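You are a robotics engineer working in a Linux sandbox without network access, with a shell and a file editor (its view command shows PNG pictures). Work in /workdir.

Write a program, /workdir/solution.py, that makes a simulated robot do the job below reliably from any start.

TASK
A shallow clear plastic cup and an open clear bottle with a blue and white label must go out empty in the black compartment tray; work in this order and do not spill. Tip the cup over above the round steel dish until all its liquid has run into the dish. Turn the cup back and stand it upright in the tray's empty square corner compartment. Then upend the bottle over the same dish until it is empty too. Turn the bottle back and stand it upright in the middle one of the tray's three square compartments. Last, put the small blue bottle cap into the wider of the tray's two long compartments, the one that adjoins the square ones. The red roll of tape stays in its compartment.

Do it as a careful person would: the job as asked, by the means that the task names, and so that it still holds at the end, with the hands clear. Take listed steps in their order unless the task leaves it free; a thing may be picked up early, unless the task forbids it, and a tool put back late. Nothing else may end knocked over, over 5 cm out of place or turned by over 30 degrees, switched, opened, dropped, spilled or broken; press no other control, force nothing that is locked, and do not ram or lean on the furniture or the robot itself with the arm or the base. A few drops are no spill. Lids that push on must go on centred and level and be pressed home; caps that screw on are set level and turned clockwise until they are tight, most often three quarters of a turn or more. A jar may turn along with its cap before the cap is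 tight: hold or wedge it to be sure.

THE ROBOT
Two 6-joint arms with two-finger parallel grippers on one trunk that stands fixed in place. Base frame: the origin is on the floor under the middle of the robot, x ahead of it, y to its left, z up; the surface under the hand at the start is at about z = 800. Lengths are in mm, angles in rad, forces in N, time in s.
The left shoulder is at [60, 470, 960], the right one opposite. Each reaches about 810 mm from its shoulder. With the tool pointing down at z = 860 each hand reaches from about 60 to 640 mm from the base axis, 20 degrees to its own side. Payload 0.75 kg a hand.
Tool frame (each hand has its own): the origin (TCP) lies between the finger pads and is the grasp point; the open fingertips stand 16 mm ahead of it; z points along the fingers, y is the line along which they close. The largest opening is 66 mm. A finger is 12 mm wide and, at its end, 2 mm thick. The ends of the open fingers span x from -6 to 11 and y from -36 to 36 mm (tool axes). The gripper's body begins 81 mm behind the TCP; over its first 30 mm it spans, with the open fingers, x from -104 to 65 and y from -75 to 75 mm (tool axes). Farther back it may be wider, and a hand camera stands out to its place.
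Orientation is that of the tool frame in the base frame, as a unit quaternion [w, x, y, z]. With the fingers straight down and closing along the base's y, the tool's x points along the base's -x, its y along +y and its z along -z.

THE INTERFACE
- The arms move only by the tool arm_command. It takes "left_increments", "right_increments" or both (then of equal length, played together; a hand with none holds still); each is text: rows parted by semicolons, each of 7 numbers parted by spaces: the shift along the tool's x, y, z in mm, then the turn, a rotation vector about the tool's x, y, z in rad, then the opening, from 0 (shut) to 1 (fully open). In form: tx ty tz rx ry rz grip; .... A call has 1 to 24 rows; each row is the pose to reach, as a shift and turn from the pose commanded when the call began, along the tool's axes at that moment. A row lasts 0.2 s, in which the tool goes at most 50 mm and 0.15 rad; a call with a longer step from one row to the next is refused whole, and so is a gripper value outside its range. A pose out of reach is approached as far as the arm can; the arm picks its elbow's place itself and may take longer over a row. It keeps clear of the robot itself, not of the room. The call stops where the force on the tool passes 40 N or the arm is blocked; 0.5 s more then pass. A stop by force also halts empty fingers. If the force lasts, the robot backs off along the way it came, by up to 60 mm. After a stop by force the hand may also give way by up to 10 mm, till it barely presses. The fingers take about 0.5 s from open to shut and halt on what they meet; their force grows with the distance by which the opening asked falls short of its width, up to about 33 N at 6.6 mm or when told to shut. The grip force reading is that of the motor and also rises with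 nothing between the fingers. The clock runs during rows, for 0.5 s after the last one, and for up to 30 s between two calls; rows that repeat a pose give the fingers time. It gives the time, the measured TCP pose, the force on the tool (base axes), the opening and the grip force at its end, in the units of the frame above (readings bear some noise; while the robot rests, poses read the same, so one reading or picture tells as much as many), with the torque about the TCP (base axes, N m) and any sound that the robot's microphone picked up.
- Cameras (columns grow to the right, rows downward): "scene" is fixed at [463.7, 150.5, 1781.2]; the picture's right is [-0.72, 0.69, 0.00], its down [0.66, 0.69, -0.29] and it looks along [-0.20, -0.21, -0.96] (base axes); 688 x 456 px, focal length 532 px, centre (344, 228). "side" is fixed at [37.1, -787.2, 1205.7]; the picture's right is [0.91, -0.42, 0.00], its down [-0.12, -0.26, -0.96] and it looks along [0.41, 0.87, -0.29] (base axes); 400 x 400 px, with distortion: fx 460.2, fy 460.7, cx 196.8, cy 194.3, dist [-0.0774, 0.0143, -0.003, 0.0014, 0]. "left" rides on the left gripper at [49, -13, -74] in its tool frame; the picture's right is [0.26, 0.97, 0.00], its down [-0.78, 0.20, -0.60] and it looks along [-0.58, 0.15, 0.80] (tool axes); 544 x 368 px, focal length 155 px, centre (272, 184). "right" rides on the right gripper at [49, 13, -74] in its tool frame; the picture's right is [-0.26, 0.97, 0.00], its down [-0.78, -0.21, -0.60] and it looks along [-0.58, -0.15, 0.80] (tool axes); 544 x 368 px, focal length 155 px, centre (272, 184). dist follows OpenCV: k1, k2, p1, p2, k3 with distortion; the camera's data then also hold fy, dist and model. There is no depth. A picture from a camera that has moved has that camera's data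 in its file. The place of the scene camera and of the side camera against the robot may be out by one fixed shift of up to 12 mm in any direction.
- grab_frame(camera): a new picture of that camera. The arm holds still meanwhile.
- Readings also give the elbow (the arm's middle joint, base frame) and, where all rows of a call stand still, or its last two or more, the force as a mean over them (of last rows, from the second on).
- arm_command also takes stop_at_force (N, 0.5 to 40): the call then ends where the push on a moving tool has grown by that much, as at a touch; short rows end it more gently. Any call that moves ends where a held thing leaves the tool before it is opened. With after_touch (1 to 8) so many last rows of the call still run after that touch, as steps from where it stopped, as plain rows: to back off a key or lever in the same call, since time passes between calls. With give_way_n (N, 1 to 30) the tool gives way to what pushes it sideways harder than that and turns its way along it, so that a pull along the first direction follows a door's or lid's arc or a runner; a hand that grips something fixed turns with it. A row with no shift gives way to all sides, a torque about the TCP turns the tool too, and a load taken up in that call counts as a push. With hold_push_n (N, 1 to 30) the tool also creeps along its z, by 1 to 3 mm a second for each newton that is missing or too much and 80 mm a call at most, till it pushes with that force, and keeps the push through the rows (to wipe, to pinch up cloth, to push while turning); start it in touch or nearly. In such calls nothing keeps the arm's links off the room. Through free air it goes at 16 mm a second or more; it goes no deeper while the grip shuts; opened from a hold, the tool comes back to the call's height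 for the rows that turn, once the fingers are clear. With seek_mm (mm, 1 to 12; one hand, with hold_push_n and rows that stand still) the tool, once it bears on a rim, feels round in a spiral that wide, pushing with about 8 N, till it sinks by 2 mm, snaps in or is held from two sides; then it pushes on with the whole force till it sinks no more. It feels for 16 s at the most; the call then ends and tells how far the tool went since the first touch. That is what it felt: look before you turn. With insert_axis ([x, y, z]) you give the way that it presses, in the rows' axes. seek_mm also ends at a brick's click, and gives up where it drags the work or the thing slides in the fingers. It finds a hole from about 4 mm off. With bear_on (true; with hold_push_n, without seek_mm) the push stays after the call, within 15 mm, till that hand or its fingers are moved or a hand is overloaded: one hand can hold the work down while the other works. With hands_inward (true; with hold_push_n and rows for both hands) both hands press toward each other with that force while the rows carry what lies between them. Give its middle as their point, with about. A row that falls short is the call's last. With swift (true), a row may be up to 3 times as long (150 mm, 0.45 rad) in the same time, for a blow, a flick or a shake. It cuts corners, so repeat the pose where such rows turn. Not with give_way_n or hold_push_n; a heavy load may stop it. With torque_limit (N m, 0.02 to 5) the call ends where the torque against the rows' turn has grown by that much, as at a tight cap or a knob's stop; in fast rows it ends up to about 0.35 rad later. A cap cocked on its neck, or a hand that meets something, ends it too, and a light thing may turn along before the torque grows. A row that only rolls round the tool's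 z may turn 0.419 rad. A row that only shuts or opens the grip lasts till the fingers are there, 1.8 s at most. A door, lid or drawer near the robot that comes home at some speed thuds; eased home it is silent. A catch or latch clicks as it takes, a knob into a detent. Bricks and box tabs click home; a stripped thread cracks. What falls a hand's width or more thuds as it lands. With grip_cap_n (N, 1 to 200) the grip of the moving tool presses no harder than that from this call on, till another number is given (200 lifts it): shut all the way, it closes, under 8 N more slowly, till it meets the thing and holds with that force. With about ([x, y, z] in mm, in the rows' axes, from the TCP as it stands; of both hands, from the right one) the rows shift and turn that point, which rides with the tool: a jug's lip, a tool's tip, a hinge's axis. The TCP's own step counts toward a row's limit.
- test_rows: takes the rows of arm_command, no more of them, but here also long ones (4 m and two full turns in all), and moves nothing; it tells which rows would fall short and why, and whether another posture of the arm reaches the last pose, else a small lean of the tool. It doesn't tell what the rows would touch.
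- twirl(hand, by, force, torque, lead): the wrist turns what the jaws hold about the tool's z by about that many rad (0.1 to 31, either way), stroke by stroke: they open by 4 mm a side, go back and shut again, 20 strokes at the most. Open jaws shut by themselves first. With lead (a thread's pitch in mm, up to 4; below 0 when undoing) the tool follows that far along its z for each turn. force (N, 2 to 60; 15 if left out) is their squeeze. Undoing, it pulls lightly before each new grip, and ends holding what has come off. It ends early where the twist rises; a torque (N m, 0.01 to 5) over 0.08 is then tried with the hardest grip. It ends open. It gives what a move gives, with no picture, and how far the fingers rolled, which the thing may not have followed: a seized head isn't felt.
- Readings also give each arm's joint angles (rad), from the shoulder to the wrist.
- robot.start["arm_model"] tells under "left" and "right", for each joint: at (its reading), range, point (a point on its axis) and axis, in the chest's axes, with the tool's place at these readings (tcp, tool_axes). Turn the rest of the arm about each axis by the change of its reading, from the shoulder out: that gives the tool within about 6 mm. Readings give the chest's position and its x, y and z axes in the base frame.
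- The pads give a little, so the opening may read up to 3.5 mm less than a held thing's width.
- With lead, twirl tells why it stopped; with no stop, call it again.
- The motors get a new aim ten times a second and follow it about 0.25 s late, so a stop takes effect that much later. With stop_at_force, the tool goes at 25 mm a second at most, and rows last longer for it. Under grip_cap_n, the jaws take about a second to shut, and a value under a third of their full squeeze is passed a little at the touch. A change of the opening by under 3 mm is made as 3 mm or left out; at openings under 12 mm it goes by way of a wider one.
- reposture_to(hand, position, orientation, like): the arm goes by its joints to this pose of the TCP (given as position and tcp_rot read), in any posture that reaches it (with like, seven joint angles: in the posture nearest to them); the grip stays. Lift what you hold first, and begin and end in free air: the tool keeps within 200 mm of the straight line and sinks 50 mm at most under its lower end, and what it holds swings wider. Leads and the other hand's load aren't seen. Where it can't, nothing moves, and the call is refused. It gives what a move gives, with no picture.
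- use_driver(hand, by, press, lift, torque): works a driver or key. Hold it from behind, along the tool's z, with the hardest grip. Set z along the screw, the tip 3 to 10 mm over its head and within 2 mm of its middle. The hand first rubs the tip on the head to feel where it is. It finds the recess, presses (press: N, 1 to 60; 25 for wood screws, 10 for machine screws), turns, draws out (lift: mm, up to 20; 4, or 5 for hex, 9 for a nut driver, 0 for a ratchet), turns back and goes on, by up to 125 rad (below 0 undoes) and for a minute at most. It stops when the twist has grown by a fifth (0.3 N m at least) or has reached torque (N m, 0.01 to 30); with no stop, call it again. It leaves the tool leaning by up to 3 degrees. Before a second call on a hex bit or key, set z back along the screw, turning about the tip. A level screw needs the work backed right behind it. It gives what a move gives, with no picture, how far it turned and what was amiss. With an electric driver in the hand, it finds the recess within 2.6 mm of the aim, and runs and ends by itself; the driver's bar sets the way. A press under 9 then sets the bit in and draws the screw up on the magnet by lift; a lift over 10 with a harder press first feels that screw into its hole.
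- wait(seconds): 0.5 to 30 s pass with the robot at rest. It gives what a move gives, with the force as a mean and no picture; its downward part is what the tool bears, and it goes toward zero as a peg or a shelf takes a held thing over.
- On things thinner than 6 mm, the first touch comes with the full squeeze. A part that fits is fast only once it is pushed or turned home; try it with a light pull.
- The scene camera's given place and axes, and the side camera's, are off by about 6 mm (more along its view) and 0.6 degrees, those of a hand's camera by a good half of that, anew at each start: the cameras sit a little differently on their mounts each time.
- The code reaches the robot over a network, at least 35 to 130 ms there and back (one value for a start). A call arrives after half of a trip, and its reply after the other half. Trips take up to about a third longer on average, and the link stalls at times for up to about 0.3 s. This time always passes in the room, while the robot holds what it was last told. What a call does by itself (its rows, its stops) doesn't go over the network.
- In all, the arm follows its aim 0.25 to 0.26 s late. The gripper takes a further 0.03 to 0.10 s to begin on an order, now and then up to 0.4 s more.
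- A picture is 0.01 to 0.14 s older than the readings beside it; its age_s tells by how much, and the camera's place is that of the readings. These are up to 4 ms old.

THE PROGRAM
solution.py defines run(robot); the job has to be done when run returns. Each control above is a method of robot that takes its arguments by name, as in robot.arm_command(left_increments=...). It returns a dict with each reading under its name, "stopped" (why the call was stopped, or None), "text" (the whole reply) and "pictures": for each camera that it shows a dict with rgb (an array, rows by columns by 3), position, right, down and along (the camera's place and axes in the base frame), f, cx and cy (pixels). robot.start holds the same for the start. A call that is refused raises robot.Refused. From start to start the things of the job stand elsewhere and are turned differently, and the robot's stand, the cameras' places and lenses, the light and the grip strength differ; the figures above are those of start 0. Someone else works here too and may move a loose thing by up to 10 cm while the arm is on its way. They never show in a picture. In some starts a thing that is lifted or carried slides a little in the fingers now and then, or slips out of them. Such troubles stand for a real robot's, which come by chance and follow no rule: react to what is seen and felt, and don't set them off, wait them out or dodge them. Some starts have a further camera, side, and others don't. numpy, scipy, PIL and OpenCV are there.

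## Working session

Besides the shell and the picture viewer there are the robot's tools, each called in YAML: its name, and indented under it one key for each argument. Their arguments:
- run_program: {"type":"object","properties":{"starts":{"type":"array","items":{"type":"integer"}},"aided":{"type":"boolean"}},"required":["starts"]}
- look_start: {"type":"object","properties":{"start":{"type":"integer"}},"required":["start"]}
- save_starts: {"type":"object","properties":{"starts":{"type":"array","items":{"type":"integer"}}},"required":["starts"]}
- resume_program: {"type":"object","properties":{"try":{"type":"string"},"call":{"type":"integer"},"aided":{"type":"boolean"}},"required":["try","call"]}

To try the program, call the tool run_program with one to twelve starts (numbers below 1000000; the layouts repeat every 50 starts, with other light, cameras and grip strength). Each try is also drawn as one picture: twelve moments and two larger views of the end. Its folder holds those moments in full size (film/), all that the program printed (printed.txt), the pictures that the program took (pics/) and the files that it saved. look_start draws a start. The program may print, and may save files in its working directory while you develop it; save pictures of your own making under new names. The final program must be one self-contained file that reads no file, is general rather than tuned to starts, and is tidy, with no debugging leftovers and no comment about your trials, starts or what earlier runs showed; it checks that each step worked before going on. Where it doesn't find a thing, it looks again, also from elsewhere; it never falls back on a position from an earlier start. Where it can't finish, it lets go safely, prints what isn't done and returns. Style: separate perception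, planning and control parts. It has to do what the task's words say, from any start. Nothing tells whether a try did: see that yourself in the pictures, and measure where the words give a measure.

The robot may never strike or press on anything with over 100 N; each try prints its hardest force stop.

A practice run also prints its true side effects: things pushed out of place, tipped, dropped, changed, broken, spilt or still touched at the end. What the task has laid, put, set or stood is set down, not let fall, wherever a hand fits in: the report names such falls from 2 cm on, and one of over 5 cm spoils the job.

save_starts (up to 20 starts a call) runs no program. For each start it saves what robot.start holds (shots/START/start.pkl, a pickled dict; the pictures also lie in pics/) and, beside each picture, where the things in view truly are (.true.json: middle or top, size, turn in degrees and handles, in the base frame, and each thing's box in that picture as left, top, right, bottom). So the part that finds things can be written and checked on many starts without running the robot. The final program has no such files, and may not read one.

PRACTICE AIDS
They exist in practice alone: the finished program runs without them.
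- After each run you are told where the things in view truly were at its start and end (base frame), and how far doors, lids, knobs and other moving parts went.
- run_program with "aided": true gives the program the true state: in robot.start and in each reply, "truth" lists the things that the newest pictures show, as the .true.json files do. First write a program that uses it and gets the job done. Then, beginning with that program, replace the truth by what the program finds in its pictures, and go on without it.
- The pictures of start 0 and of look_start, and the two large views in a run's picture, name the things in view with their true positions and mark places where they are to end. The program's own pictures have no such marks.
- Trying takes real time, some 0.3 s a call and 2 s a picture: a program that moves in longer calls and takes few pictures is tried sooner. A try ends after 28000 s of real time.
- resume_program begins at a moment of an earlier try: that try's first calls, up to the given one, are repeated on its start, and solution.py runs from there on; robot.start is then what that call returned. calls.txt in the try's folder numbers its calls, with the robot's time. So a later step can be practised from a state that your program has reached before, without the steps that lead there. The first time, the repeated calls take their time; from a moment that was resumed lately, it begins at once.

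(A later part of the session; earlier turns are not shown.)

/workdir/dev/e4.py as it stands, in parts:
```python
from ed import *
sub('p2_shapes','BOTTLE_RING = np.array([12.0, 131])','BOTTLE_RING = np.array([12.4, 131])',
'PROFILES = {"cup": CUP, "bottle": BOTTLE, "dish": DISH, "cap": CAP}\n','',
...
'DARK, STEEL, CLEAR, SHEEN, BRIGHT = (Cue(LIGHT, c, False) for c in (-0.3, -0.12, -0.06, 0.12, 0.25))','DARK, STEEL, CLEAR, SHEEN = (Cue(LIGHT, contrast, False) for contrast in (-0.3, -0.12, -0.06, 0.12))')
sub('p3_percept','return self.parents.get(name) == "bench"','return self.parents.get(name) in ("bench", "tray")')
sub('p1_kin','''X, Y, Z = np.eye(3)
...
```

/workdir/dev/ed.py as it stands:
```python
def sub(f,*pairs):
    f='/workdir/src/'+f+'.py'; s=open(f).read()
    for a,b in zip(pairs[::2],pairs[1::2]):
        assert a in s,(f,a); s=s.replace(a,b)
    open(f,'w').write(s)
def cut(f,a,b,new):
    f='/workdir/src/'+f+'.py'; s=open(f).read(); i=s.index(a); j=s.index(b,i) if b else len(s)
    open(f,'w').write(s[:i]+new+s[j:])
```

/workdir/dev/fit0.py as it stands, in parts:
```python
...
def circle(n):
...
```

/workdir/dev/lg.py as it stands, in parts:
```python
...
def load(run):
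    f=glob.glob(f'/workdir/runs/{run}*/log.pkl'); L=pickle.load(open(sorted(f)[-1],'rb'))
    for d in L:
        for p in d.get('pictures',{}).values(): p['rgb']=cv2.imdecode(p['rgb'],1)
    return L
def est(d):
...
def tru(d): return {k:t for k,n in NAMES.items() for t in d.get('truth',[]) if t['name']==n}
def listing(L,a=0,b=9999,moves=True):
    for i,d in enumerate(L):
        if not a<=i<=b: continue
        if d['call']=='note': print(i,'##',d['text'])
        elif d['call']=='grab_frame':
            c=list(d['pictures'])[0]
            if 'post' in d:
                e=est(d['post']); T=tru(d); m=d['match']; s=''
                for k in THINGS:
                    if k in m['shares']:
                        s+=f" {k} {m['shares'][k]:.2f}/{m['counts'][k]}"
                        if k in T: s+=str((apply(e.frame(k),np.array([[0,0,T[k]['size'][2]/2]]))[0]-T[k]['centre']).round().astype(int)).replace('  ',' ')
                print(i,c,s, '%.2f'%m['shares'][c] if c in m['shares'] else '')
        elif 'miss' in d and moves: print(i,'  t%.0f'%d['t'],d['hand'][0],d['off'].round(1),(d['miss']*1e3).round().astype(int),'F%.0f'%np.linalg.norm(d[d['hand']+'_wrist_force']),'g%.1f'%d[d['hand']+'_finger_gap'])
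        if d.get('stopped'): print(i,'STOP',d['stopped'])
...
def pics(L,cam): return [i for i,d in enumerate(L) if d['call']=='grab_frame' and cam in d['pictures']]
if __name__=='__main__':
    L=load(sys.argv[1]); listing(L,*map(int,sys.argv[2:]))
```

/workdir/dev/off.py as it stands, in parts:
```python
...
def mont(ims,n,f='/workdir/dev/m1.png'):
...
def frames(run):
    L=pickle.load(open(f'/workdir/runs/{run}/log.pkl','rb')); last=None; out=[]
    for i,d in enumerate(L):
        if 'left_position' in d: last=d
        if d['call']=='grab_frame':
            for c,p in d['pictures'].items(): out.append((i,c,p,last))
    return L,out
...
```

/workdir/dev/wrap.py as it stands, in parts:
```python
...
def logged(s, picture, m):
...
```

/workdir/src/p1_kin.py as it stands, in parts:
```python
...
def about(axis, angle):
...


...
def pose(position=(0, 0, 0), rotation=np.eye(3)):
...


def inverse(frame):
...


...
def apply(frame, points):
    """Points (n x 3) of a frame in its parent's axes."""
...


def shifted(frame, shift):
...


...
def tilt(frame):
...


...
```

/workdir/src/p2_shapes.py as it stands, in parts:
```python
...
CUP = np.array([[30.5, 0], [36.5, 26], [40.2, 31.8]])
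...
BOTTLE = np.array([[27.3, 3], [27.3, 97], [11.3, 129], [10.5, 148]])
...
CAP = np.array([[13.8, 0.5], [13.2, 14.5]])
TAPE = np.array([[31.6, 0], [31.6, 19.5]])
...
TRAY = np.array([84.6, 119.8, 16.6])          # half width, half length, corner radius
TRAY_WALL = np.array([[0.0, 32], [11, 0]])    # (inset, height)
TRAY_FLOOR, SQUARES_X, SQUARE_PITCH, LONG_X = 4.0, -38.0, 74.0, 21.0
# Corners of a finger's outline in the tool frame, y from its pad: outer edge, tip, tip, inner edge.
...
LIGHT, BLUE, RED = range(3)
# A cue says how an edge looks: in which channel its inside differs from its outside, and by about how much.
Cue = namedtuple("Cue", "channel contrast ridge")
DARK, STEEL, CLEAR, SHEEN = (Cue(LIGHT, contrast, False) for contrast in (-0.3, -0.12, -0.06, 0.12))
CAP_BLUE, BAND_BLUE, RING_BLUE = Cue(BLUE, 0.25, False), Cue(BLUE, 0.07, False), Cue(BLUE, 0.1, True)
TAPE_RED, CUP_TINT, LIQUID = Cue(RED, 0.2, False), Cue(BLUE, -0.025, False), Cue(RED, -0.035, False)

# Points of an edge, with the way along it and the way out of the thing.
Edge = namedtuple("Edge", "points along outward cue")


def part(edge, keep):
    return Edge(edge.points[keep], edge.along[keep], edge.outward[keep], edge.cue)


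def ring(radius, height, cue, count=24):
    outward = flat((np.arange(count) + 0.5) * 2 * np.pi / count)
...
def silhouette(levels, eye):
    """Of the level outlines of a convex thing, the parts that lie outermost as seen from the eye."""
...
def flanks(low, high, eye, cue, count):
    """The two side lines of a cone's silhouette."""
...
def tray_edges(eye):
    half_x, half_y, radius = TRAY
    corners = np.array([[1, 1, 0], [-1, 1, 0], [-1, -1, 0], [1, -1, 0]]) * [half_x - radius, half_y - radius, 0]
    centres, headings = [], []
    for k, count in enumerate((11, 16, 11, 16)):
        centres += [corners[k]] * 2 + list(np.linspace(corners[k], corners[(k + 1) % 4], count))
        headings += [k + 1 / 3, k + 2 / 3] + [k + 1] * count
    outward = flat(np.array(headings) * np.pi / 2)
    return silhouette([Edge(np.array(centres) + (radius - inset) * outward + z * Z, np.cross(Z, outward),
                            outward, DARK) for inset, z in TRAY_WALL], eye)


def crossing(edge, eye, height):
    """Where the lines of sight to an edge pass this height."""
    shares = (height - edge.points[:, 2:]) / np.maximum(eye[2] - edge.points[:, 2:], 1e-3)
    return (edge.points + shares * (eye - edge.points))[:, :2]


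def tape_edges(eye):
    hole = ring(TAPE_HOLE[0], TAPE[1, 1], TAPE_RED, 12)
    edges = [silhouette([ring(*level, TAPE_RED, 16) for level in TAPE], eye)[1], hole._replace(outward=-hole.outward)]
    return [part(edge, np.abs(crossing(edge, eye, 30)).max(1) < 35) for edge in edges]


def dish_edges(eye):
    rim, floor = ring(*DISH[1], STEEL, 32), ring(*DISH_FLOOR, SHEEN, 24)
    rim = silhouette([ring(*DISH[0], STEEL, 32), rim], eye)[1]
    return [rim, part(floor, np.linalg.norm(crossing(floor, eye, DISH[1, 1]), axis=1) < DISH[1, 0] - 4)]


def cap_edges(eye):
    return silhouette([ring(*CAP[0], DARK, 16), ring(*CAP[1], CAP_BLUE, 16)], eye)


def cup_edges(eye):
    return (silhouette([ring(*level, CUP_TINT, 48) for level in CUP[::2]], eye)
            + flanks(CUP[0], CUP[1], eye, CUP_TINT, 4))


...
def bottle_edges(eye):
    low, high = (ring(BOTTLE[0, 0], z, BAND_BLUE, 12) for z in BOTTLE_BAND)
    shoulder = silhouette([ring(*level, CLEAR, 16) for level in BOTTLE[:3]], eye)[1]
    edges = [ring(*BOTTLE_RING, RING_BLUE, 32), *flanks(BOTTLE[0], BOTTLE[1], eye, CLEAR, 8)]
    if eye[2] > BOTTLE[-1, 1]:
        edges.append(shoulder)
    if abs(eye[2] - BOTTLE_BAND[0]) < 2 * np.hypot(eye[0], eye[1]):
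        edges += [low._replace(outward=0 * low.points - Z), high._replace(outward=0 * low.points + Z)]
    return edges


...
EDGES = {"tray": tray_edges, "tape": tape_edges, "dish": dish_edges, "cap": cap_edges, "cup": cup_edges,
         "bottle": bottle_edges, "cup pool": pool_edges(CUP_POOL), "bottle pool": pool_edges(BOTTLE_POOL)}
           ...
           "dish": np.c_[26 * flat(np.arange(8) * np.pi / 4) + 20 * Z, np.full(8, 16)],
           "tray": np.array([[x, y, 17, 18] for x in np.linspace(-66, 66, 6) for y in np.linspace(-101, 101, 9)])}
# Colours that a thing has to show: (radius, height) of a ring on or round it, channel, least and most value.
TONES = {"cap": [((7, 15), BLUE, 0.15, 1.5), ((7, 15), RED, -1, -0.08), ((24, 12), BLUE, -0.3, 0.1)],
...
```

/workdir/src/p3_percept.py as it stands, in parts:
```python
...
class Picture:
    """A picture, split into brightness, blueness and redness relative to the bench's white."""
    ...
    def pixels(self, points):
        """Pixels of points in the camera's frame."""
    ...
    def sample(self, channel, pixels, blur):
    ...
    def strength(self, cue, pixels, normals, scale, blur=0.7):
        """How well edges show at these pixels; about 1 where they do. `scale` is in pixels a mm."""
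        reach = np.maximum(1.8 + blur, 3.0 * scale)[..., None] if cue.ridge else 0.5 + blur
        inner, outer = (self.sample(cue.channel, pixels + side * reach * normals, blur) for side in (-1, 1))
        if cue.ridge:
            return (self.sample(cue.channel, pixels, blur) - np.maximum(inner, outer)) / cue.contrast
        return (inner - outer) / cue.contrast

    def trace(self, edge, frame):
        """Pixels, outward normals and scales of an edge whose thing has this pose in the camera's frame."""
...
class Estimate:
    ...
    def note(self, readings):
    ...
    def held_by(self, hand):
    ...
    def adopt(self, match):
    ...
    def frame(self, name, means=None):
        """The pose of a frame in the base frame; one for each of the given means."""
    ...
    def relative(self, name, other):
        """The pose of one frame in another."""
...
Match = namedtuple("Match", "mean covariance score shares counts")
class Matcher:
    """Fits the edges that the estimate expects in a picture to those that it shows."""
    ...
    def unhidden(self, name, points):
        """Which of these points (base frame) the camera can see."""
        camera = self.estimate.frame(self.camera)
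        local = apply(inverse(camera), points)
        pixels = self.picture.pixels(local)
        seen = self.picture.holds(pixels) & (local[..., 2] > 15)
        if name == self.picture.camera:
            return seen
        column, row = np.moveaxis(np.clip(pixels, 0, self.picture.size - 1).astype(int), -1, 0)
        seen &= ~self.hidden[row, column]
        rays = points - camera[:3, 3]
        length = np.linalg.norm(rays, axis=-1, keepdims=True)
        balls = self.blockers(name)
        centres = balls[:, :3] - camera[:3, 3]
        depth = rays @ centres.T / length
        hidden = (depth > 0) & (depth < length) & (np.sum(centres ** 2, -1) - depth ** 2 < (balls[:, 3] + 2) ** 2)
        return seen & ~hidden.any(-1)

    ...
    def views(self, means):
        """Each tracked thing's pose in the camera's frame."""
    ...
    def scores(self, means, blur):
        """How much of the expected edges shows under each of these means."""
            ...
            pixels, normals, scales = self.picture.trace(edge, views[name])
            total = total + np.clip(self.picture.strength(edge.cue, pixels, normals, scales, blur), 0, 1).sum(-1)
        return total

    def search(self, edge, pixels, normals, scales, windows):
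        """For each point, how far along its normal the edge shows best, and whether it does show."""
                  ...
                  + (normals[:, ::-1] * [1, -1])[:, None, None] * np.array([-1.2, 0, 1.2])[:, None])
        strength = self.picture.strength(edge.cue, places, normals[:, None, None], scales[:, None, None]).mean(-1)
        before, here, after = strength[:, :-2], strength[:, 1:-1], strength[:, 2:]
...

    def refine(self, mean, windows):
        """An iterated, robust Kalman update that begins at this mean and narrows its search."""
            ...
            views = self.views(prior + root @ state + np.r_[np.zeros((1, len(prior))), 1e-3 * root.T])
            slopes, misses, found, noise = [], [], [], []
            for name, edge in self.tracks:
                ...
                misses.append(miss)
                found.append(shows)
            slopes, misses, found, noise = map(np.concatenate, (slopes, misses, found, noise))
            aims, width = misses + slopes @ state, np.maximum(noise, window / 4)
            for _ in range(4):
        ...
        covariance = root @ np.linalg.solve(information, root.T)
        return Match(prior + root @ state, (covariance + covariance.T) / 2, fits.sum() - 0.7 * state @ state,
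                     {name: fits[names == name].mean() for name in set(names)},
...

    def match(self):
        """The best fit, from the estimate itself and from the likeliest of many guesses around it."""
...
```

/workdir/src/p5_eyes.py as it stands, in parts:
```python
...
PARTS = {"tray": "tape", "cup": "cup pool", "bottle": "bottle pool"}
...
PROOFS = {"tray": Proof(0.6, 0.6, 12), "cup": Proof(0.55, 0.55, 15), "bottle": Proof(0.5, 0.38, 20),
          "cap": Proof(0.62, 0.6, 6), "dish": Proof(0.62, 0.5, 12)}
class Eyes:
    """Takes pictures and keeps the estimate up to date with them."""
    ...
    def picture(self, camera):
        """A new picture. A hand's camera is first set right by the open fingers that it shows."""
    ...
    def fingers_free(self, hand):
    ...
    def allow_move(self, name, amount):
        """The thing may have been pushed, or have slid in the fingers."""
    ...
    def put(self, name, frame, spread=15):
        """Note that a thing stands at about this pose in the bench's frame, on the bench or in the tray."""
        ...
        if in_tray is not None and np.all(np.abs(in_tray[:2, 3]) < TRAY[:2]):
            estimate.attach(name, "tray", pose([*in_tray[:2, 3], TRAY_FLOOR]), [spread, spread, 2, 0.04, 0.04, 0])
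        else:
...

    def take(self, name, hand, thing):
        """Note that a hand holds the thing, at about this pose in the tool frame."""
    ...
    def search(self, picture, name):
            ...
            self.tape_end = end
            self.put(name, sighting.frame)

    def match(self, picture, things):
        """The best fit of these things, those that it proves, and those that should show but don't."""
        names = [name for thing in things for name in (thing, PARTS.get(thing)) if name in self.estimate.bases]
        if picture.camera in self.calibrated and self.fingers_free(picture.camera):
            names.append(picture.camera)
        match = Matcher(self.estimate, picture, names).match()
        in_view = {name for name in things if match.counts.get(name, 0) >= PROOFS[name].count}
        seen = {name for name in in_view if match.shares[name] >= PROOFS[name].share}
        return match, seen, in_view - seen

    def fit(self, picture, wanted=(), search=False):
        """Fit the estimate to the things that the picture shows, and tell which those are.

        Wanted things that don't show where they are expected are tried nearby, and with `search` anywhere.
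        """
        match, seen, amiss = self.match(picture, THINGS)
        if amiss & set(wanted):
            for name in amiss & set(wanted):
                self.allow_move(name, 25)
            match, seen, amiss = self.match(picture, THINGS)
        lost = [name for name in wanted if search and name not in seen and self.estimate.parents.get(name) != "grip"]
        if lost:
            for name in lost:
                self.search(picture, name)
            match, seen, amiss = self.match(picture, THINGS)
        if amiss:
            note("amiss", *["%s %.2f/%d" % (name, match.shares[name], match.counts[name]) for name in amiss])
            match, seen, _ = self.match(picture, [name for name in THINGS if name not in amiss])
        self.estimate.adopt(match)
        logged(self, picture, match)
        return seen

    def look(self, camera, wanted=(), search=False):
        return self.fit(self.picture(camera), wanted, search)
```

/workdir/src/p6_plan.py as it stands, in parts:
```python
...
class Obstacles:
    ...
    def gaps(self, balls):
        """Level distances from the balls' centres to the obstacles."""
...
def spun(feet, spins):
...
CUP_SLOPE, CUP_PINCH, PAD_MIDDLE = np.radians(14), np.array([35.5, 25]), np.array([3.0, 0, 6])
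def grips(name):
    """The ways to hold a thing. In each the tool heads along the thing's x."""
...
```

View /workdir/dev/m1.png

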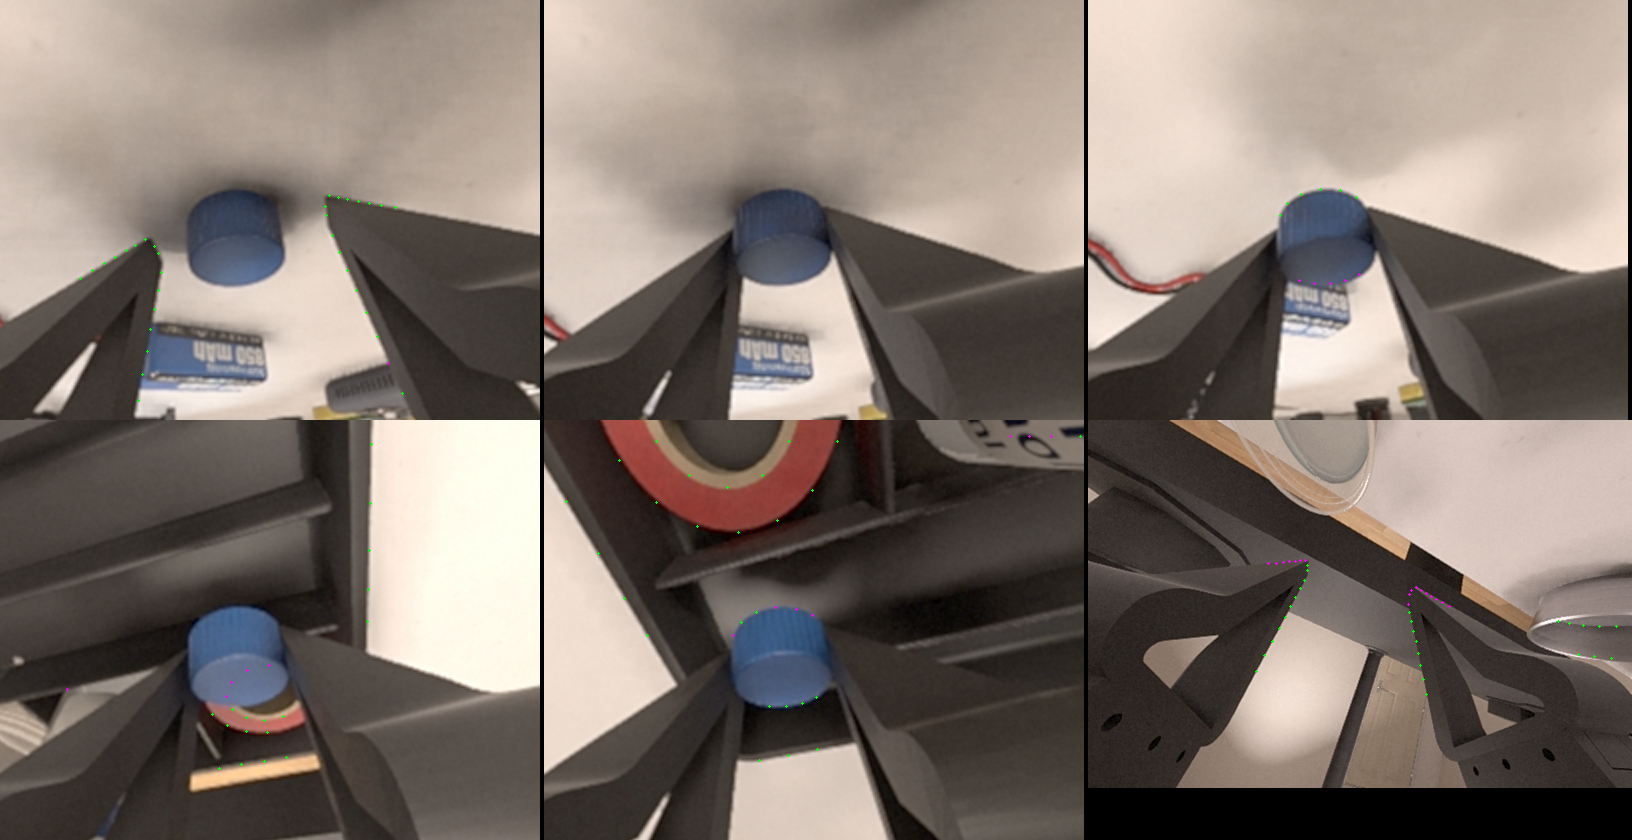

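```bash
cd /workdir/dev; cat > e5.py <<'EOF'
from ed import *
cut('p2_shapes','# A cue says','def part(','''# A cue says how an edge looks: in which channel its inside differs from its outside, and by about how much.
# A ridge is a thin line; a lit edge counts only against the bench's lit top.
Cue = namedtuple("Cue", "channel contrast ridge lit", defaults=(False, False))
DARK, STEEL, CLEAR, SHEEN = (Cue(LIGHT, contrast) for contrast in (-0.3, -0.12, -0.06, 0.12))
CAP_BLUE, BAND_BLUE, RING_BLUE = Cue(BLUE, 0.2), Cue(BLUE, 0.07), Cue(BLUE, 0.1, ridge=True)
TAPE_RED, CUP_TINT, LIQUID = Cue(RED, 0.2), Cue(BLUE, -0.025), Cue(RED, -0.035)
DARK_ON_LIT = Cue(LIGHT, -0.3, lit=True)
# How the same edges look against other backgrounds than the bench.
ELSEWHERE = {CUP_TINT: SHEEN, CLEAR: SHEEN, CAP_BLUE: DARK, DARK: CAP_BLUE}

# Points of an edge, with the way along it and the way out of the thing.
Edge = namedtuple("Edge", "points along outward cue")


''')
sub('p2_shapes','''    return silhouette([Edge(np.array(centres) + (radius - inset) * outward + z * Z, np.cross(Z, outward),
                            outward, DARK) for inset, z in TRAY_WALL], eye)''','''    cue = DARK if np.linalg.norm(eye) > 600 else DARK_ON_LIT
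    return silhouette([Edge(np.array(centres) + (radius - inset) * outward + z * Z, np.cross(Z, outward),
                            outward, cue) for inset, z in TRAY_WALL], eye)''',
'TRAY_FLOOR, SQUARES_X, SQUARE_PITCH, LONG_X = 4.0, -38.0, 74.0, 21.0','''TRAY_FLOOR, TRAY_TOP, SQUARES_X, SQUARE_PITCH, LONG_X = 4.0, 32.6, -38.0, 74.0, 21.0
# The compartments' openings (least and most x and y): three square ones, the wide and the narrow long one.
OPENINGS = np.array([[[-80, -115], [-1, -38]], [[-80, -35.5], [-1, 35.5]], [[-80, 38], [-1, 115]],
                     [[1, -115], [41, 115]], [[43.5, -115], [80, 115]]])''',
'''    edges = [silhouette([ring(*level, TAPE_RED, 16) for level in TAPE], eye)[1], hole._replace(outward=-hole.outward)]
    return [part(edge, np.abs(crossing(edge, eye, 30)).max(1) < 35) for edge in edges]''',
'''    edges = [silhouette([ring(*level, TAPE_RED, 16) for level in TAPE], eye)[1], hole._replace(outward=-hole.outward)]
    return [part(edge, np.abs(crossing(edge.points, eye, 30)).max(1) < 35) for edge in edges]''',
'''def crossing(edge, eye, height):
    """Where the lines of sight to an edge pass this height."""
    shares = (height - edge.points[:, 2:]) / np.maximum(eye[2] - edge.points[:, 2:], 1e-3)
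    return (edge.points + shares * (eye - edge.points))[:, :2]
''','''def crossing(points, eye, height):
    """Where the lines of sight to these points pass this height."""
    shares = (height - points[:, 2:]) / np.maximum(eye[2] - points[:, 2:], 1e-3)
    return (points + shares * (eye - points))[:, :2]


def compartment(points, margin=0.0):
    """Which compartment lies under each point (tray frame); -1 for a wall, -2 beside the tray."""
    places = points[..., None, :2]
    within = np.all((places > OPENINGS[:, 0] + margin) & (places < OPENINGS[:, 1] - margin), -1)
    return np.where(within.any(-1), within.argmax(-1), np.where(np.all(np.abs(points[..., :2]) < TRAY[:2], -1), -1, -2))


def behind_walls(points, eye):
    """Which points (tray frame) the tray's walls hide."""
    return (points[:, 2] < TRAY_TOP - 1) & (compartment(points) != compartment(crossing(points, eye, TRAY_TOP)))
''','crossing(floor, eye','crossing(floor.points, eye',
'ring(*CAP[0], DARK, 16), ring(*CAP[1], CAP_BLUE, 16)','ring(*CAP[0], DARK, 24), ring(*CAP[1], CAP_BLUE, 24)',
'''    return (silhouette([ring(*level, CUP_TINT, 48) for level in CUP[::2]], eye)
            + flanks(CUP[0], CUP[1], eye, CUP_TINT, 4))''','''    foot, rim = (ring(*level, CUP_TINT, 48) for level in CUP[::2])
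    outline = silhouette([foot, rim], eye)
    return [outline[0], rim if eye[2] > CUP[2, 1] + 25 else outline[1], *flanks(CUP[0], CUP[1], eye, CUP_TINT, 4)]''',
'*flanks(BOTTLE[0], BOTTLE[1], eye, CLEAR, 8)','*flanks(BOTTLE[0], BOTTLE[1], eye, CLEAR, 14)',
''',
           "tray": np.array([[x, y, 17, 18] for x in np.linspace(-66, 66, 6) for y in np.linspace(-101, 101, 9)])}''','}')
sub('p3_percept','''        return (inner - outer) / cue.contrast
''','''        lit = not cue.lit or self.sample(LIGHT, pixels + 3 * reach * normals, blur) > 0.65
        return lit * (inner - outer) / cue.contrast

    def any_strength(self, cue, *where):
        """The same against whatever background."""
        return np.max([self.strength(look, *where) for look in {cue, ELSEWHERE.get(cue, cue)}], 0)
''','self.picture.strength(edge.cue, pixels, normals, scales, blur), 0, 1)','self.picture.any_strength(edge.cue, pixels, normals, scales, blur), 0, 1)',
'self.picture.strength(edge.cue, places,','self.picture.any_strength(edge.cue, places,',
'''        seen &= ~self.hidden[row, column]
''','''        seen &= ~self.hidden[row, column]
        if name not in ("tray", "tape") and "tray" in self.estimate.bases:
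            tray = inverse(self.estimate.frame("tray"))
            seen &= ~behind_walls(apply(tray, points), (tray @ camera)[:3, 3])
''','fits.sum() - 0.7 * state @ state','fits.sum() - 1.3 * state @ state')
cut('p5_eyes','    def match(self','    def look(','''    def match(self, picture, things):
        """The best fit of these things, those that it proves, and those that don't show as they should."""
        names = [name for thing in things for name in (thing, PARTS.get(thing)) if name in self.estimate.bases]
        if picture.camera in self.calibrated and self.fingers_free(picture.camera):
            names.append(picture.camera)
        match = Matcher(self.estimate, picture, names).match()
        amiss = {name for name in things if match.shares.get(name, 1) < PROOFS[name].share}
        return match, {name for name in things if match.counts.get(name, 0) >= PROOFS[name].count} - amiss, amiss

    def fit(self, picture, wanted=(), search=False):
        """Fit the estimate to the things that the picture shows, and tell which those are.

        Wanted things that don't show where they are expected are tried nearby, and with `search` anywhere.
        """
        match, seen, amiss = self.match(picture, THINGS)
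        for name in (name for name in THINGS if name in wanted and name not in seen):
            if search and self.estimate.parents.get(name) != "grip" and self.search(picture, name):
                match, seen, amiss = self.match(picture, THINGS)
            elif name in amiss:
                covariance = self.estimate.covariance.copy()
                self.allow_move(name, 25)
                retry = self.match(picture, THINGS)
                note("retry", name, match.shares[name], retry[0].shares.get(name, 0))
                if name in retry[1]:
                    match, seen, amiss = retry
                else:
                    self.estimate.covariance = covariance
        if amiss:
            note("amiss", *["%s %.2f/%d" % (name, match.shares[name], match.counts[name]) for name in amiss])
            match, seen, _ = self.match(picture, [name for name in THINGS if name not in amiss])
        self.estimate.adopt(match)
        logged(self, picture, match)
        return seen

''')
sub('p5_eyes','''            self.put(name, sighting.frame)
''','''            self.put(name, sighting.frame)
        return sighting.quality > PROOFS[name].quality
''','[spread, spread, 2, 0.04, 0.04, 0]','[spread, spread, 3, 0.08, 0.08, 0]')
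EOF
python e5.py; cat > rp.py <<'EOF'
"""replay a run's pictures through the present perception"""
from lg import *
import builtins
NOTES=[]
def replay(run,L=None,upto=9999,hook=None):
    import off
    L=L or load(run)
    class R: start=L[0]; cur=None; grab_frame=lambda s,camera: s.cur
    r=R(); eyes=Eyes(r); e=eyes.estimate; first=True
    off.note=lambda *a: NOTES.append(' '.join(str(np.round(x,2)) if isinstance(x,(float,np.ndarray)) else str(x) for x in a))
    off.logged=lambda s,p,m: r.cur.update(post=copy.deepcopy(s.estimate.__dict__),match=dict(m._asdict(),mean=0,covariance=0))
    for i,d in enumerate(L[:upto]):
        if 'left_position' in d: e.note(d)
        if d['call']!='grab_frame' or 'side' in d['pictures']: continue
        c=list(d['pictures'])[0]; r.cur=d; old=d['est']
        for n in ('cup','bottle','cap'):
            po,pn=old['parents'].get(n),e.parents.get(n)
            if po=='grip' and pn!='grip': eyes.take(n,old['parents']['grip'],old['bases'][n]); eyes.full.discard(n)
            if pn=='grip' and po!='grip':
                f=old['bases'][n]; eyes.put(n,e.relative('tray','bench')@f if po=='tray' else f,3); eyes.allow_move('tray',12)
        if 'post' not in d:
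            if c!='scene' and e.gaps[c]>60 and i<8: eyes.picture(c)
            continue
        NOTES.clear(); held=e.held_by('left') or e.held_by('right')
        p=eyes.picture(c)
        if hook: hook(i,eyes,p,d)
        d['seen']=eyes.fit(p,THINGS if c=='scene' and (first or not held) else [held] if held else [],search=c=='scene' and not held); first=first and c!='scene'
        d['notes']=list(NOTES)
    return L
def brief(L,a=0,b=9999):
    for i,d in enumerate(L):
        if 'seen' not in d or not a<=i<=b: continue
        e=est(d['post']); T=tru(d); m=d['match']; c=list(d['pictures'])[0]; s=''
        err={k:apply(e.frame(k),np.array([[0,0,T[k]['size'][2]/2]]))[0]-T[k]['centre'] for k in THINGS if k in T and k in e.bases and k!='tray'}
        if 'tray' in T: err['tray']=e.frame('tray')[:3,3]+[0,0,17]-T['tray']['centre']
        for k in THINGS:
            if k in m['shares']:
                s+=f" {k[:3]}{'*' if e.parents[k]=='grip' else ''} {m['shares'][k]:.2f}/{m['counts'][k]}"
                if k in err and (k=='tray' or e.parents[k]!='bench' or c=='scene'): s+=','.join('%d'%round(v) for v in err[k]).join('[]')
                if k in T and e.parents[k]!='bench': s+='t%.0f/%d'%(np.degrees(tilt(e.frame(k))),T[k]['tilt'])
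        print(i,c[0],s,' '.join(x for x in d['notes'] if not x.startswith('search')))
if __name__=='__main__':
    L=replay(sys.argv[1]); pickle.dump(L,open('/tmp/rp_%s.pkl'%sys.argv[1],'wb')); brief(L,*map(int,sys.argv[2:]))
EOF
export OMP_NUM_THREADS=1 OPENBLAS_NUM_THREADS=1; (time python rp.py 008_start0 > /tmp/a.txt) 2>&1 | grep real & python rp.py 008_start1 0 90 > /tmp/b.txt; wait; cat /tmp/a.txt; echo; cat /tmp/b.txt
```

```text
real	0m35.277s
5 s  tra 0.89/62[5,-7,0] cup 0.90/48[4,-7,0] bot 0.87/69[3,-9,0] cap 1.00/24[5,-8,0] dis 0.91/56[4,-7,0] 
13 l  cup 0.86/58 bot 0.80/10 cap 1.00/24 
16 l  tra 1.00/4 cup 0.95/60 bot 0.69/13 cap 1.00/12 
18 l  cup 0.95/73 bot 0.80/5 
22 l  cup 0.93/43 
26 l  tra 0.96/24 cup* 0.77/35[3,-4,-4]t1/8 bot 1.00/2 amiss dish 0.33/3
28 l  tra 1.00/24 cup* 0.85/33[3,-3,-3]t3/8 bot 0.75/8 amiss dish 0.00/5
31 l  cup* 0.94/32[1,-2,-1]t6/5 cap 0.71/24 dis 0.47/34 amiss tray 0.10/30
38 l  tra 0.76/58[3,-2,-2] cup* 0.84/32[4,-1,-2]t102/101 
43 l  cup* 1.00/32[0,-2,-3]t6/5 cap 0.71/24 dis 0.62/34 amiss tray 0.03/30
45 l  cup* 0.94/31[1,-1,-4]t1/2 dis 1.00/3 amiss tray 0.42/33
50 l  cup* 1.00/31[0,-1,-3]t3/1 dis 1.00/3 amiss tray 0.47/32
53 l  cup* 0.94/31[-1,0,-3]t4/1 dis 1.00/3 amiss tray 0.33/33
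66 l  cup 0.94/34[1,0,-2]t6/7 amiss tray 0.56/43
70 s  tra 0.77/62[3,0,-2] cup 1.00/48[3,-1,-1]t6/7 bot 0.90/69[2,-3,-3] cap 1.00/24[3,-3,-3] dis 0.68/56[3,-2,-2] 
71 s  tra 0.87/62[4,0,-2] cup 1.00/48[4,-1,1]t7/7 bot 0.91/69[2,-3,-3] cap 1.00/24[3,-3,-3] dis 0.71/56[3,-2,-2] 
75 r  bot 0.48/84 dis 0.64/22 amiss cap 0.33/9
80 r  bot 0.48/84 dis 0.50/20 amiss cap 0.50/10
83 r  bot 0.49/84 cap 0.83/18 amiss dish 0.38/16
86 r  bot 0.66/70 cap 0.71/24 dis 1.00/5 
91 r  bot* 0.62/63[-1,-4,-1]t0/0 cap 0.67/24 dis 1.00/5 
93 r  bot* 0.77/62[0,-5,-2]t1/0 cap 0.83/24 dis 1.00/3 
95 r  bot* 0.74/62[0,-4,-2]t7/7 dis 0.58/19 amiss cap 0.50/10
104 r  bot* 0.69/62[0,-4,-1]t139/138 cap 0.83/24 dis 0.71/45 
109 r  bot* 0.77/62[1,-4,-1]t8/8 cap 0.67/9 dis 0.50/18 
112 r  tra 0.93/15[-3,-1,0] cup 0.90/21[-4,-3,-1]t6/7 bot* 0.61/62[-4,-3,-2]t2/0 cap 1.00/24 dis 0.68/19 
114 r  tra 0.92/13[-3,-1,0] cup 1.00/14[-4,-3,-1]t6/7 bot* 0.66/61[-4,-4,-2]t1/1 cap 1.00/24 dis 0.65/17 
116 r  tra 0.92/13[-3,-1,0] cup 1.00/19[-4,-4,-1]t6/7 bot* 0.58/60[-5,-3,-2]t1/1 cap 1.00/24 dis 0.65/17 
126 r  cup 0.86/22[-4,-4,0]t6/7 bot 0.46/81[-6,-4,-2]t2/0 cap 0.83/12 dis 0.44/18 amiss tray 0.37/38
131 s  tra 0.84/62[-3,0,0] cup 0.81/48[-3,-2,-1]t6/7 bot 0.74/69[-5,-5,-2]t2/0 cap 1.00/24[-2,-3,-1] dis 0.77/56[-2,-2,0] 
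132 s  tra 0.84/62[-3,0,0] cup 0.90/48[-3,-2,-1]t6/7 bot 0.74/69[-5,-5,-2]t2/0 cap 1.00/24[-1,-3,-1] dis 0.77/56[-2,-2,0] 
136 r  cap 1.00/24 
141 r  cap 1.00/24 
143 r  cap 1.00/24 
145 r  cap 0.67/24 dis 0.75/4 
147 s  tra 0.97/40[-3,-1,0] bot 0.68/38[-6,-4,-2]t2/0 cap 1.00/5[-2,-4,-1] dis 0.90/29[-2,-3,0] retry cup 0.5 0.88 amiss cup 0.50/8
150 s  tra 1.00/40[-3,-1,0] bot 0.68/38[-6,-4,-2]t2/0 cap 1.00/5[-1,-4,-1] dis 0.86/29[-2,-3,0] retry cup 0.5 0.88 amiss cup 0.50/8
154 r  cap 1.00/24 
158 s  tra 0.85/62[-3,-1,0] cup 1.00/48[-3,-2,-1]t6/7 bot 0.77/69[-6,-5,-2]t2/0 cap 1.00/24[-1,-4,-1] dis 0.75/56[-2,-3,0] 
162 r  cap 1.00/24 
166 r  cap 1.00/24 
168 r  cap 1.00/24 
170 r  cap 0.79/24 dis 0.67/3 
175 r  cap* 0.80/15[-2,-5,-1]t2/0 dis 0.67/3 
178 r  cap* 0.94/16[-3,-5,-1]t4/0 
181 r  tra 0.77/26[-4,-2,0] cup 0.93/14[-2,-4,-1]t6/7 cap* 1.00/15[-3,-4,1]t10/14 dis 0.82/11 
183 s  tra 0.85/52[-4,-2,0] cup 0.83/48[-3,-3,-1]t7/7 bot 0.67/69[-6,-6,-2]t2/0 dis 0.77/56[-3,-3,0] 
186 s  tra 0.85/52[-4,-2,0] cup 0.94/48[-3,-3,-1]t7/7 bot 0.71/69[-7,-6,-2]t2/0 dis 0.79/56[-3,-3,0] 
191 s  tra 0.87/62[-4,-2,0] cup 0.98/48[-4,-3,-1]t7/7 bot 0.74/69[-7,-6,-2]t2/0 cap* 0.83/6[-7,-3,-1]t2/2 dis 0.79/56[-3,-3,0] 
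193 r  tra 1.00/15[-5,-2,0] cup 1.00/1[-4,-3,-1]t7/7 cap* 1.00/15[-7,-3,1]t20/24 amiss bottle 0.37/19
195 r  tra 1.00/14[-5,-2,0] bot 0.42/19[-7,-6,-2]t2/0 cap* 1.00/15[-7,-2,1]t20/23 
197 r  tra 1.00/12[-5,-2,0] bot 0.44/16[-8,-6,-2]t2/0 cap* 1.00/15[-8,-2,1]t19/22 
207 r  tra 1.00/18[-5,-3,0] bot 0.50/8[-7,-6,-2]t2/0 cap 1.00/24[-5,-3,2]t4/0 
211 s  tra 0.85/62[-5,-3,-1] cup 1.00/48[-4,-3,-1]t7/7 bot 0.75/69[-8,-6,-2]t2/0 cap 0.62/24[-6,-4,1]t3/0 dis 0.77/56[-3,-4,0] retry cap 0.58 0.62

5 s  tra 1.00/62 cup 0.92/48[-23,-9,0] bot 0.96/69[-23,-7,0] cap 1.00/24[-22,-7,0] dis 0.82/56[-22,-7,0] 
14 l  dis 0.78/9 amiss cup 0.38/50 tray 0.00/2
16 s  tra 1.00/62 bot 0.78/69[-19,-5,0] cap 1.00/24[-18,-6,0] dis 0.84/56[-18,-6,0] retry cup 0.55 0.64 amiss cup 0.55/11
19 s  tra 1.00/62 bot 0.78/69[-18,-5,0] cap 1.00/24[-17,-5,0] dis 0.86/56[-17,-5,0] retry cup 0.55 0.64 amiss cup 0.55/11
23 l  dis 0.85/20 amiss cup 0.32/22
28 s  tra 1.00/62 cup 0.92/48[-16,-7,1] bot 0.96/69[-16,-5,0] cap 1.00/24[-15,-5,0] dis 0.84/56[-15,-6,0] 
32 l  cup 0.65/66 amiss tray 0.00/3
37 l  cup 0.73/67 amiss tray 0.50/8
40 l  cup 0.66/62 amiss tray 0.38/8
44 l  cup 0.68/56 amiss tray 0.11/9
48 l  cup* 0.98/43[-3,-2,3]t3/2 amiss dish 0.40/5 tray 0.27/22
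50 l  cup* 0.93/42[-3,-1,2]t2/1 dis 0.75/4 amiss tray 0.35/20
53 l  tra 0.76/29[-6,-2,0] cup* 0.88/42[-5,0,-2]t2/4 bot 0.39/18 dis 0.68/28 
59 l  cup* 1.00/41[3,2,-6]t111/114 amiss dish 0.30/23 tray 0.39/31
64 l  tra 0.83/29[-6,-1,-1] cup* 0.82/40[-4,0,-1]t2/3 dis 0.65/31 amiss bottle 0.36/22
66 l  tra 0.63/30[-5,0,0] cup* 0.90/41[-5,1,-1]t2/2 cap 1.00/24 
68 l  tra 0.67/30[-5,0,0] cup* 0.83/41[-4,1,0]t2/2 cap 1.00/24 
70 l  tra 0.76/29[-5,0,0] cup* 0.88/41[-5,1,0]t2/2 cap 1.00/24 
83 l  cup 0.86/44[-5,0,-1]t2/2 cap 1.00/24 amiss tray 0.59/32
87 s  tra 0.97/62 cup 0.92/48[-5,-1,0]t2/2 bot 0.97/69[-5,-1,0] cap 1.00/24[-6,-2,0] dis 0.77/56[-4,0,0] 
```

```bash
cd /workdir/dev; export OMP_NUM_THREADS=1 OPENBLAS_NUM_THREADS=1; cat > sh.py <<'EOF'
from lg import *
def ov(d,z=1.,gamma=.7):
    c,p=list(d['pictures'].items())[0]; e=est(d['post']); m=Matcher(e,Picture(c,p),[n for n in EDGES if n in e.bases])
    im=cv2.resize(np.uint8(255*(p['rgb']/255.)**gamma),None,fx=z,fy=z,interpolation=cv2.INTER_CUBIC); views=m.views(e.mean)
    for name,edge in m.tracks:
        u,n,s=m.picture.trace(edge,views[name]); st=m.picture.any_strength(edge.cue,u,n,s)
        for q,a in zip(u,st): cv2.circle(im,tuple(((q+.5)*z-.5).round().astype(int).tolist()),1,(0,255,0) if a>.35 else (255,0,255),-1)
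    return im
if __name__=='__main__':
    ims=[]; z=float(sys.argv[1])
    for a in sys.argv[2:]:
        r,ix=a.split(':'); L=pickle.load(open(f'/tmp/rp_{r[1:]}.pkl','rb')) if r[0]=='r' else load(r)
        for i in map(int,ix.split(',')):
            im=ov(L[i],z); cv2.putText(im,f'{r[-2:]} {i}',(3,16),0,.6,(255,0,0),2); ims.append(im)
    mont(ims,min(len(ims),int(1700/ims[0].shape[1])))
EOF
python sh.py 1 r008_start0:31,50,126 r008_start1:14,32,66
```

```text
(no output)
```

View /workdir/dev/m1.png

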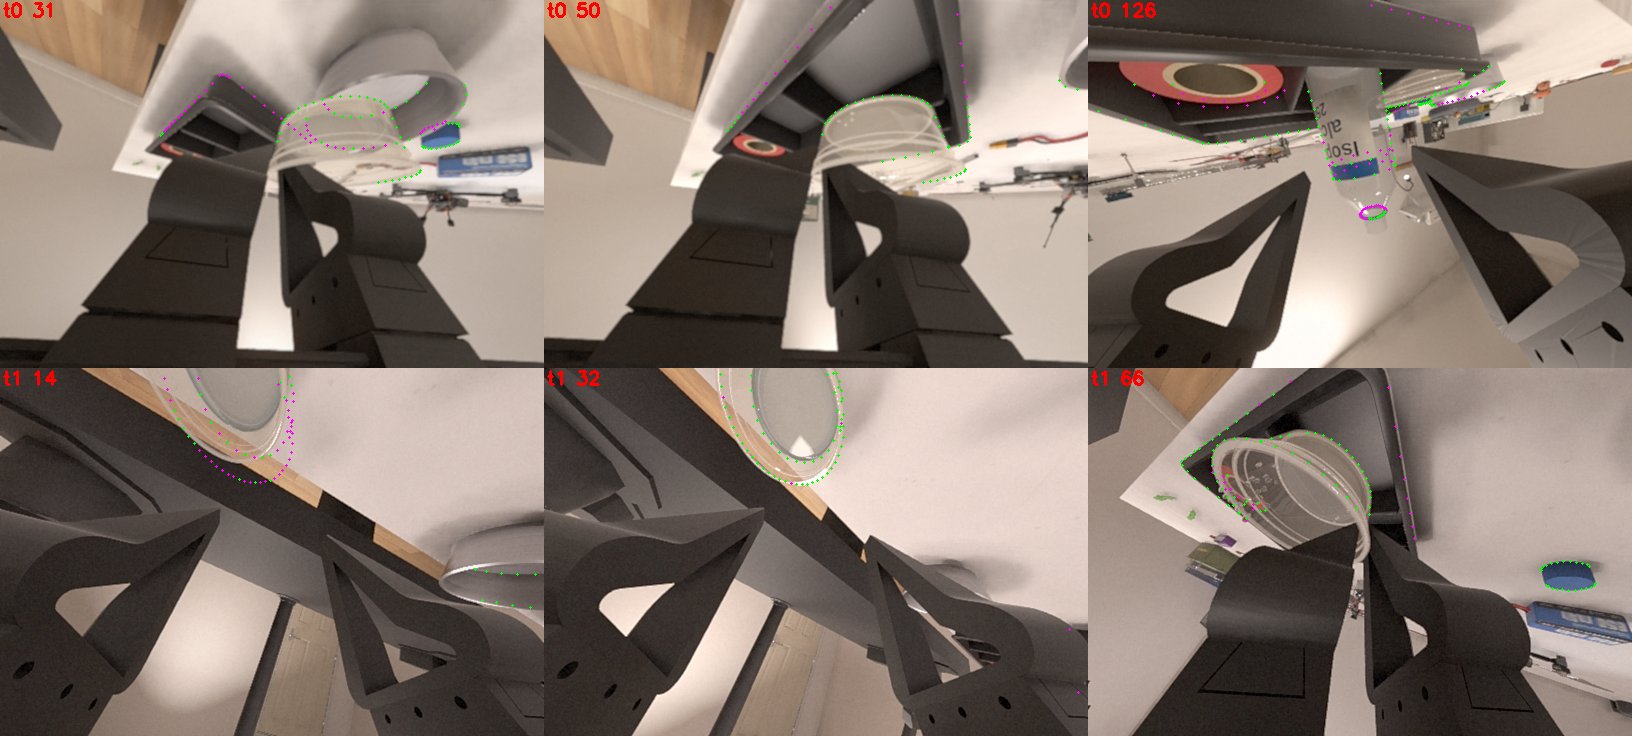

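```bash
cd /workdir/dev; cat > e6.py <<'EOF'
from ed import *
sub('p3_percept','''        lit = not cue.lit or self.sample(LIGHT, pixels + 3 * reach * normals, blur) > 0.65
        return lit * (inner - outer) / cue.contrast
''','''        return self.may_show(cue, pixels, normals, blur) * (inner - outer) / cue.contrast

    def may_show(self, cue, pixels, normals, blur=0.7):
        if cue.lit:
            return self.sample(LIGHT, pixels + (1.5 + 3 * blur) * normals, blur) > 0.62
        return np.ones(pixels.shape[:-1], bool)
''','slopes, misses, found, noise = [], [], [], []','slopes, misses, found, noise, due = [], [], [], [], []',
'''                found.append(shows)
            slopes, misses, found, noise = map(np.concatenate, (slopes, misses, found, noise))''','''                found.append(shows)
                due.append(self.picture.may_show(edge.cue, pixels, normals))
            slopes, misses, found, noise, due = map(np.concatenate, (slopes, misses, found, noise, due))''',
'''        return Match(prior + root @ state, (covariance + covariance.T) / 2, fits.sum() - 1.3 * state @ state,
                     {name: fits[names == name].mean() for name in set(names)},
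                     {name: int(np.sum(names == name)) for name in set(names)})''','''        outcomes = {name: fits[(names == name) & (due | fits)] for name in set(names[due | fits])}
        return Match(prior + root @ state, (covariance + covariance.T) / 2, fits.sum() - 1.3 * state @ state,
                     {name: hits.mean() for name, hits in outcomes.items()},
                     {name: len(hits) for name, hits in outcomes.items()})''')
cut('p3_percept','    def match(self):',None,'''    def guesses(self, draws, root):
        """Means worth refining: the best of the draws, each improved by narrower draws around it."""
        guesses = self.estimate.mean + 1.2 * draws @ root.T
        best = guesses[np.argsort(-self.scores(guesses, 3.0))[:6]]
        near = best[:, None] + 0.3 * draws[:200] @ root.T
        scores = self.scores(near.reshape(-1, len(root)), 2.0).reshape(len(best), -1)
        return list(near[np.arange(len(best)), scores.argmax(1)])

    def match(self):
        """The best fit, from the estimate itself and, if that is in doubt by some pixels, from guesses around it."""
        if not self.tracks:
            return Match(self.estimate.mean, self.estimate.covariance, 0, {}, {})
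        root = np.linalg.cholesky(self.estimate.covariance)
        draws = np.random.default_rng(0).normal(size=(1500, len(root)))
        views = self.views(self.estimate.mean + draws[:50] @ root.T)
        doubt = max(self.picture.pixels(apply(views[name], edge.points)).std(0).mean() for name, edge in self.tracks)
        starts = [self.estimate.mean] + (self.guesses(draws, root) if doubt > 2 else [])
        windows = (10, 7, 5, 3, 2, 2) if doubt > 2 else (4, 3, 2, 2)
        return max((self.refine(start, windows) for start in starts), key=lambda match: match.score)
''')
EOF
python e6.py; cat > c3.py <<'EOF'
from lg import *
def finger_points(gap):
    tip=np.array([[x,y,17.] for x in (-3,9.5) for y in (0,3)]); root=np.array([[x,y,-25.] for x in (-17,18) for y in (0,21)])
    p=np.linspace(tip,root,22).reshape(-1,3)+gap/2*Y
    return np.r_[p,p*[1,-1,1]]
def lift(tool,gap,idx,m=0):
    p=apply(tool,finger_points(gap)); return np.where(compartment(p,m)!=idx,TRAY_TOP+m-p[...,2],-99).max(-1)
for r,i,j in (('007',46,51),('008_start0',53,59),('008_start1',70,76),('008_start3',51,57)):
    L=load(r); e=est(L[i]['post']); T=tru(L[j]); tr=pose([*T['tray']['centre'][:2],800],about(Z,np.radians(T['tray']['yaw']+90)))
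    c=apply(inverse(tr),np.array([T['cup']['centre']]))[0]; f=e.relative('cup','tray'); t=shifted(e.relative('left','tray'),c-apply(f,np.array([[0,0,16.]]))[0])
    print(r,c,'lift at the stop',lift(t,3.2,2), 'tip depth', 33-apply(e.relative('left','cup'),np.array([[4,0,17.]]))[0,2])
for h in (25,28,30,32):
    CUP_PINCH[:]=[35.5+(h-25)*.25,h]
    for g in list(grips('cup'))[:4]:
        sp=np.radians(np.arange(0,360,2)); tools=spun([-39.5,75.5,4],sp)@inverse(g.thing); a=lift(tools,3.2,2,1); b=lift(tools,13,2,1)
        print(h,'depth %.0f'%(33-apply(inverse(g.thing),np.array([[4,0,17.]]))[0,2]),'shut %.1f'%a.min(),'open %.1f'%b.min(),'at',2*b.argmin(),'share<10: %.2f'%(b<10).mean(),'max %.1f'%b.max())
EOF
python c3.py
```

```text
007 [-38.  74.  26.] lift at the stop -3.664765250618146 tip depth 18.825132717306982
008_start0 [-34.46  69.84  44.  ] lift at the stop -16.45195948520611 tip depth 15.727801673459606
008_start1 [-40.  73.  33.] lift at the stop -4.051424127537295 tip depth 20.553678854230398
008_start3 [-36.34  76.38  30.  ] lift at the stop -3.3530030243777347 tip depth 19.232605971696323
25 depth 16 shut 8.1 open 10.5 at 32 share<10: 0.00 max 18.6
25 depth 16 shut 8.4 open 10.7 at 32 share<10: 0.00 max 19.0
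25 depth 17 shut 7.6 open 12.3 at 30 share<10: 0.00 max 19.3
25 depth 18 shut 6.0 open 11.2 at 46 share<10: 0.00 max 19.3
28 depth 13 shut 5.1 open 8.2 at 32 share<10: 0.07 max 15.6
28 depth 13 shut 6.3 open 7.7 at 32 share<10: 0.11 max 16.0
28 depth 14 shut 4.7 open 9.3 at 32 share<10: 0.14 max 16.3
28 depth 15 shut 4.1 open 9.6 at 46 share<10: 0.02 max 16.3
30 depth 11 shut 3.1 open 6.2 at 34 share<10: 0.17 max 13.6
30 depth 11 shut 4.3 open 5.7 at 32 share<10: 0.18 max 14.0
30 depth 12 shut 2.7 open 7.3 at 32 share<10: 0.21 max 14.3
30 depth 13 shut 2.3 open 7.6 at 46 share<10: 0.20 max 14.3
32 depth 9 shut 1.1 open 4.9 at 34 share<10: 0.24 max 11.6
32 depth 9 shut 2.5 open 3.7 at 34 share<10: 0.26 max 12.0
32 depth 10 shut 1.8 open 5.3 at 34 share<10: 0.30 max 12.3
32 depth 11 shut 0.3 open 6.8 at 32 share<10: 0.30 max 12.3
```

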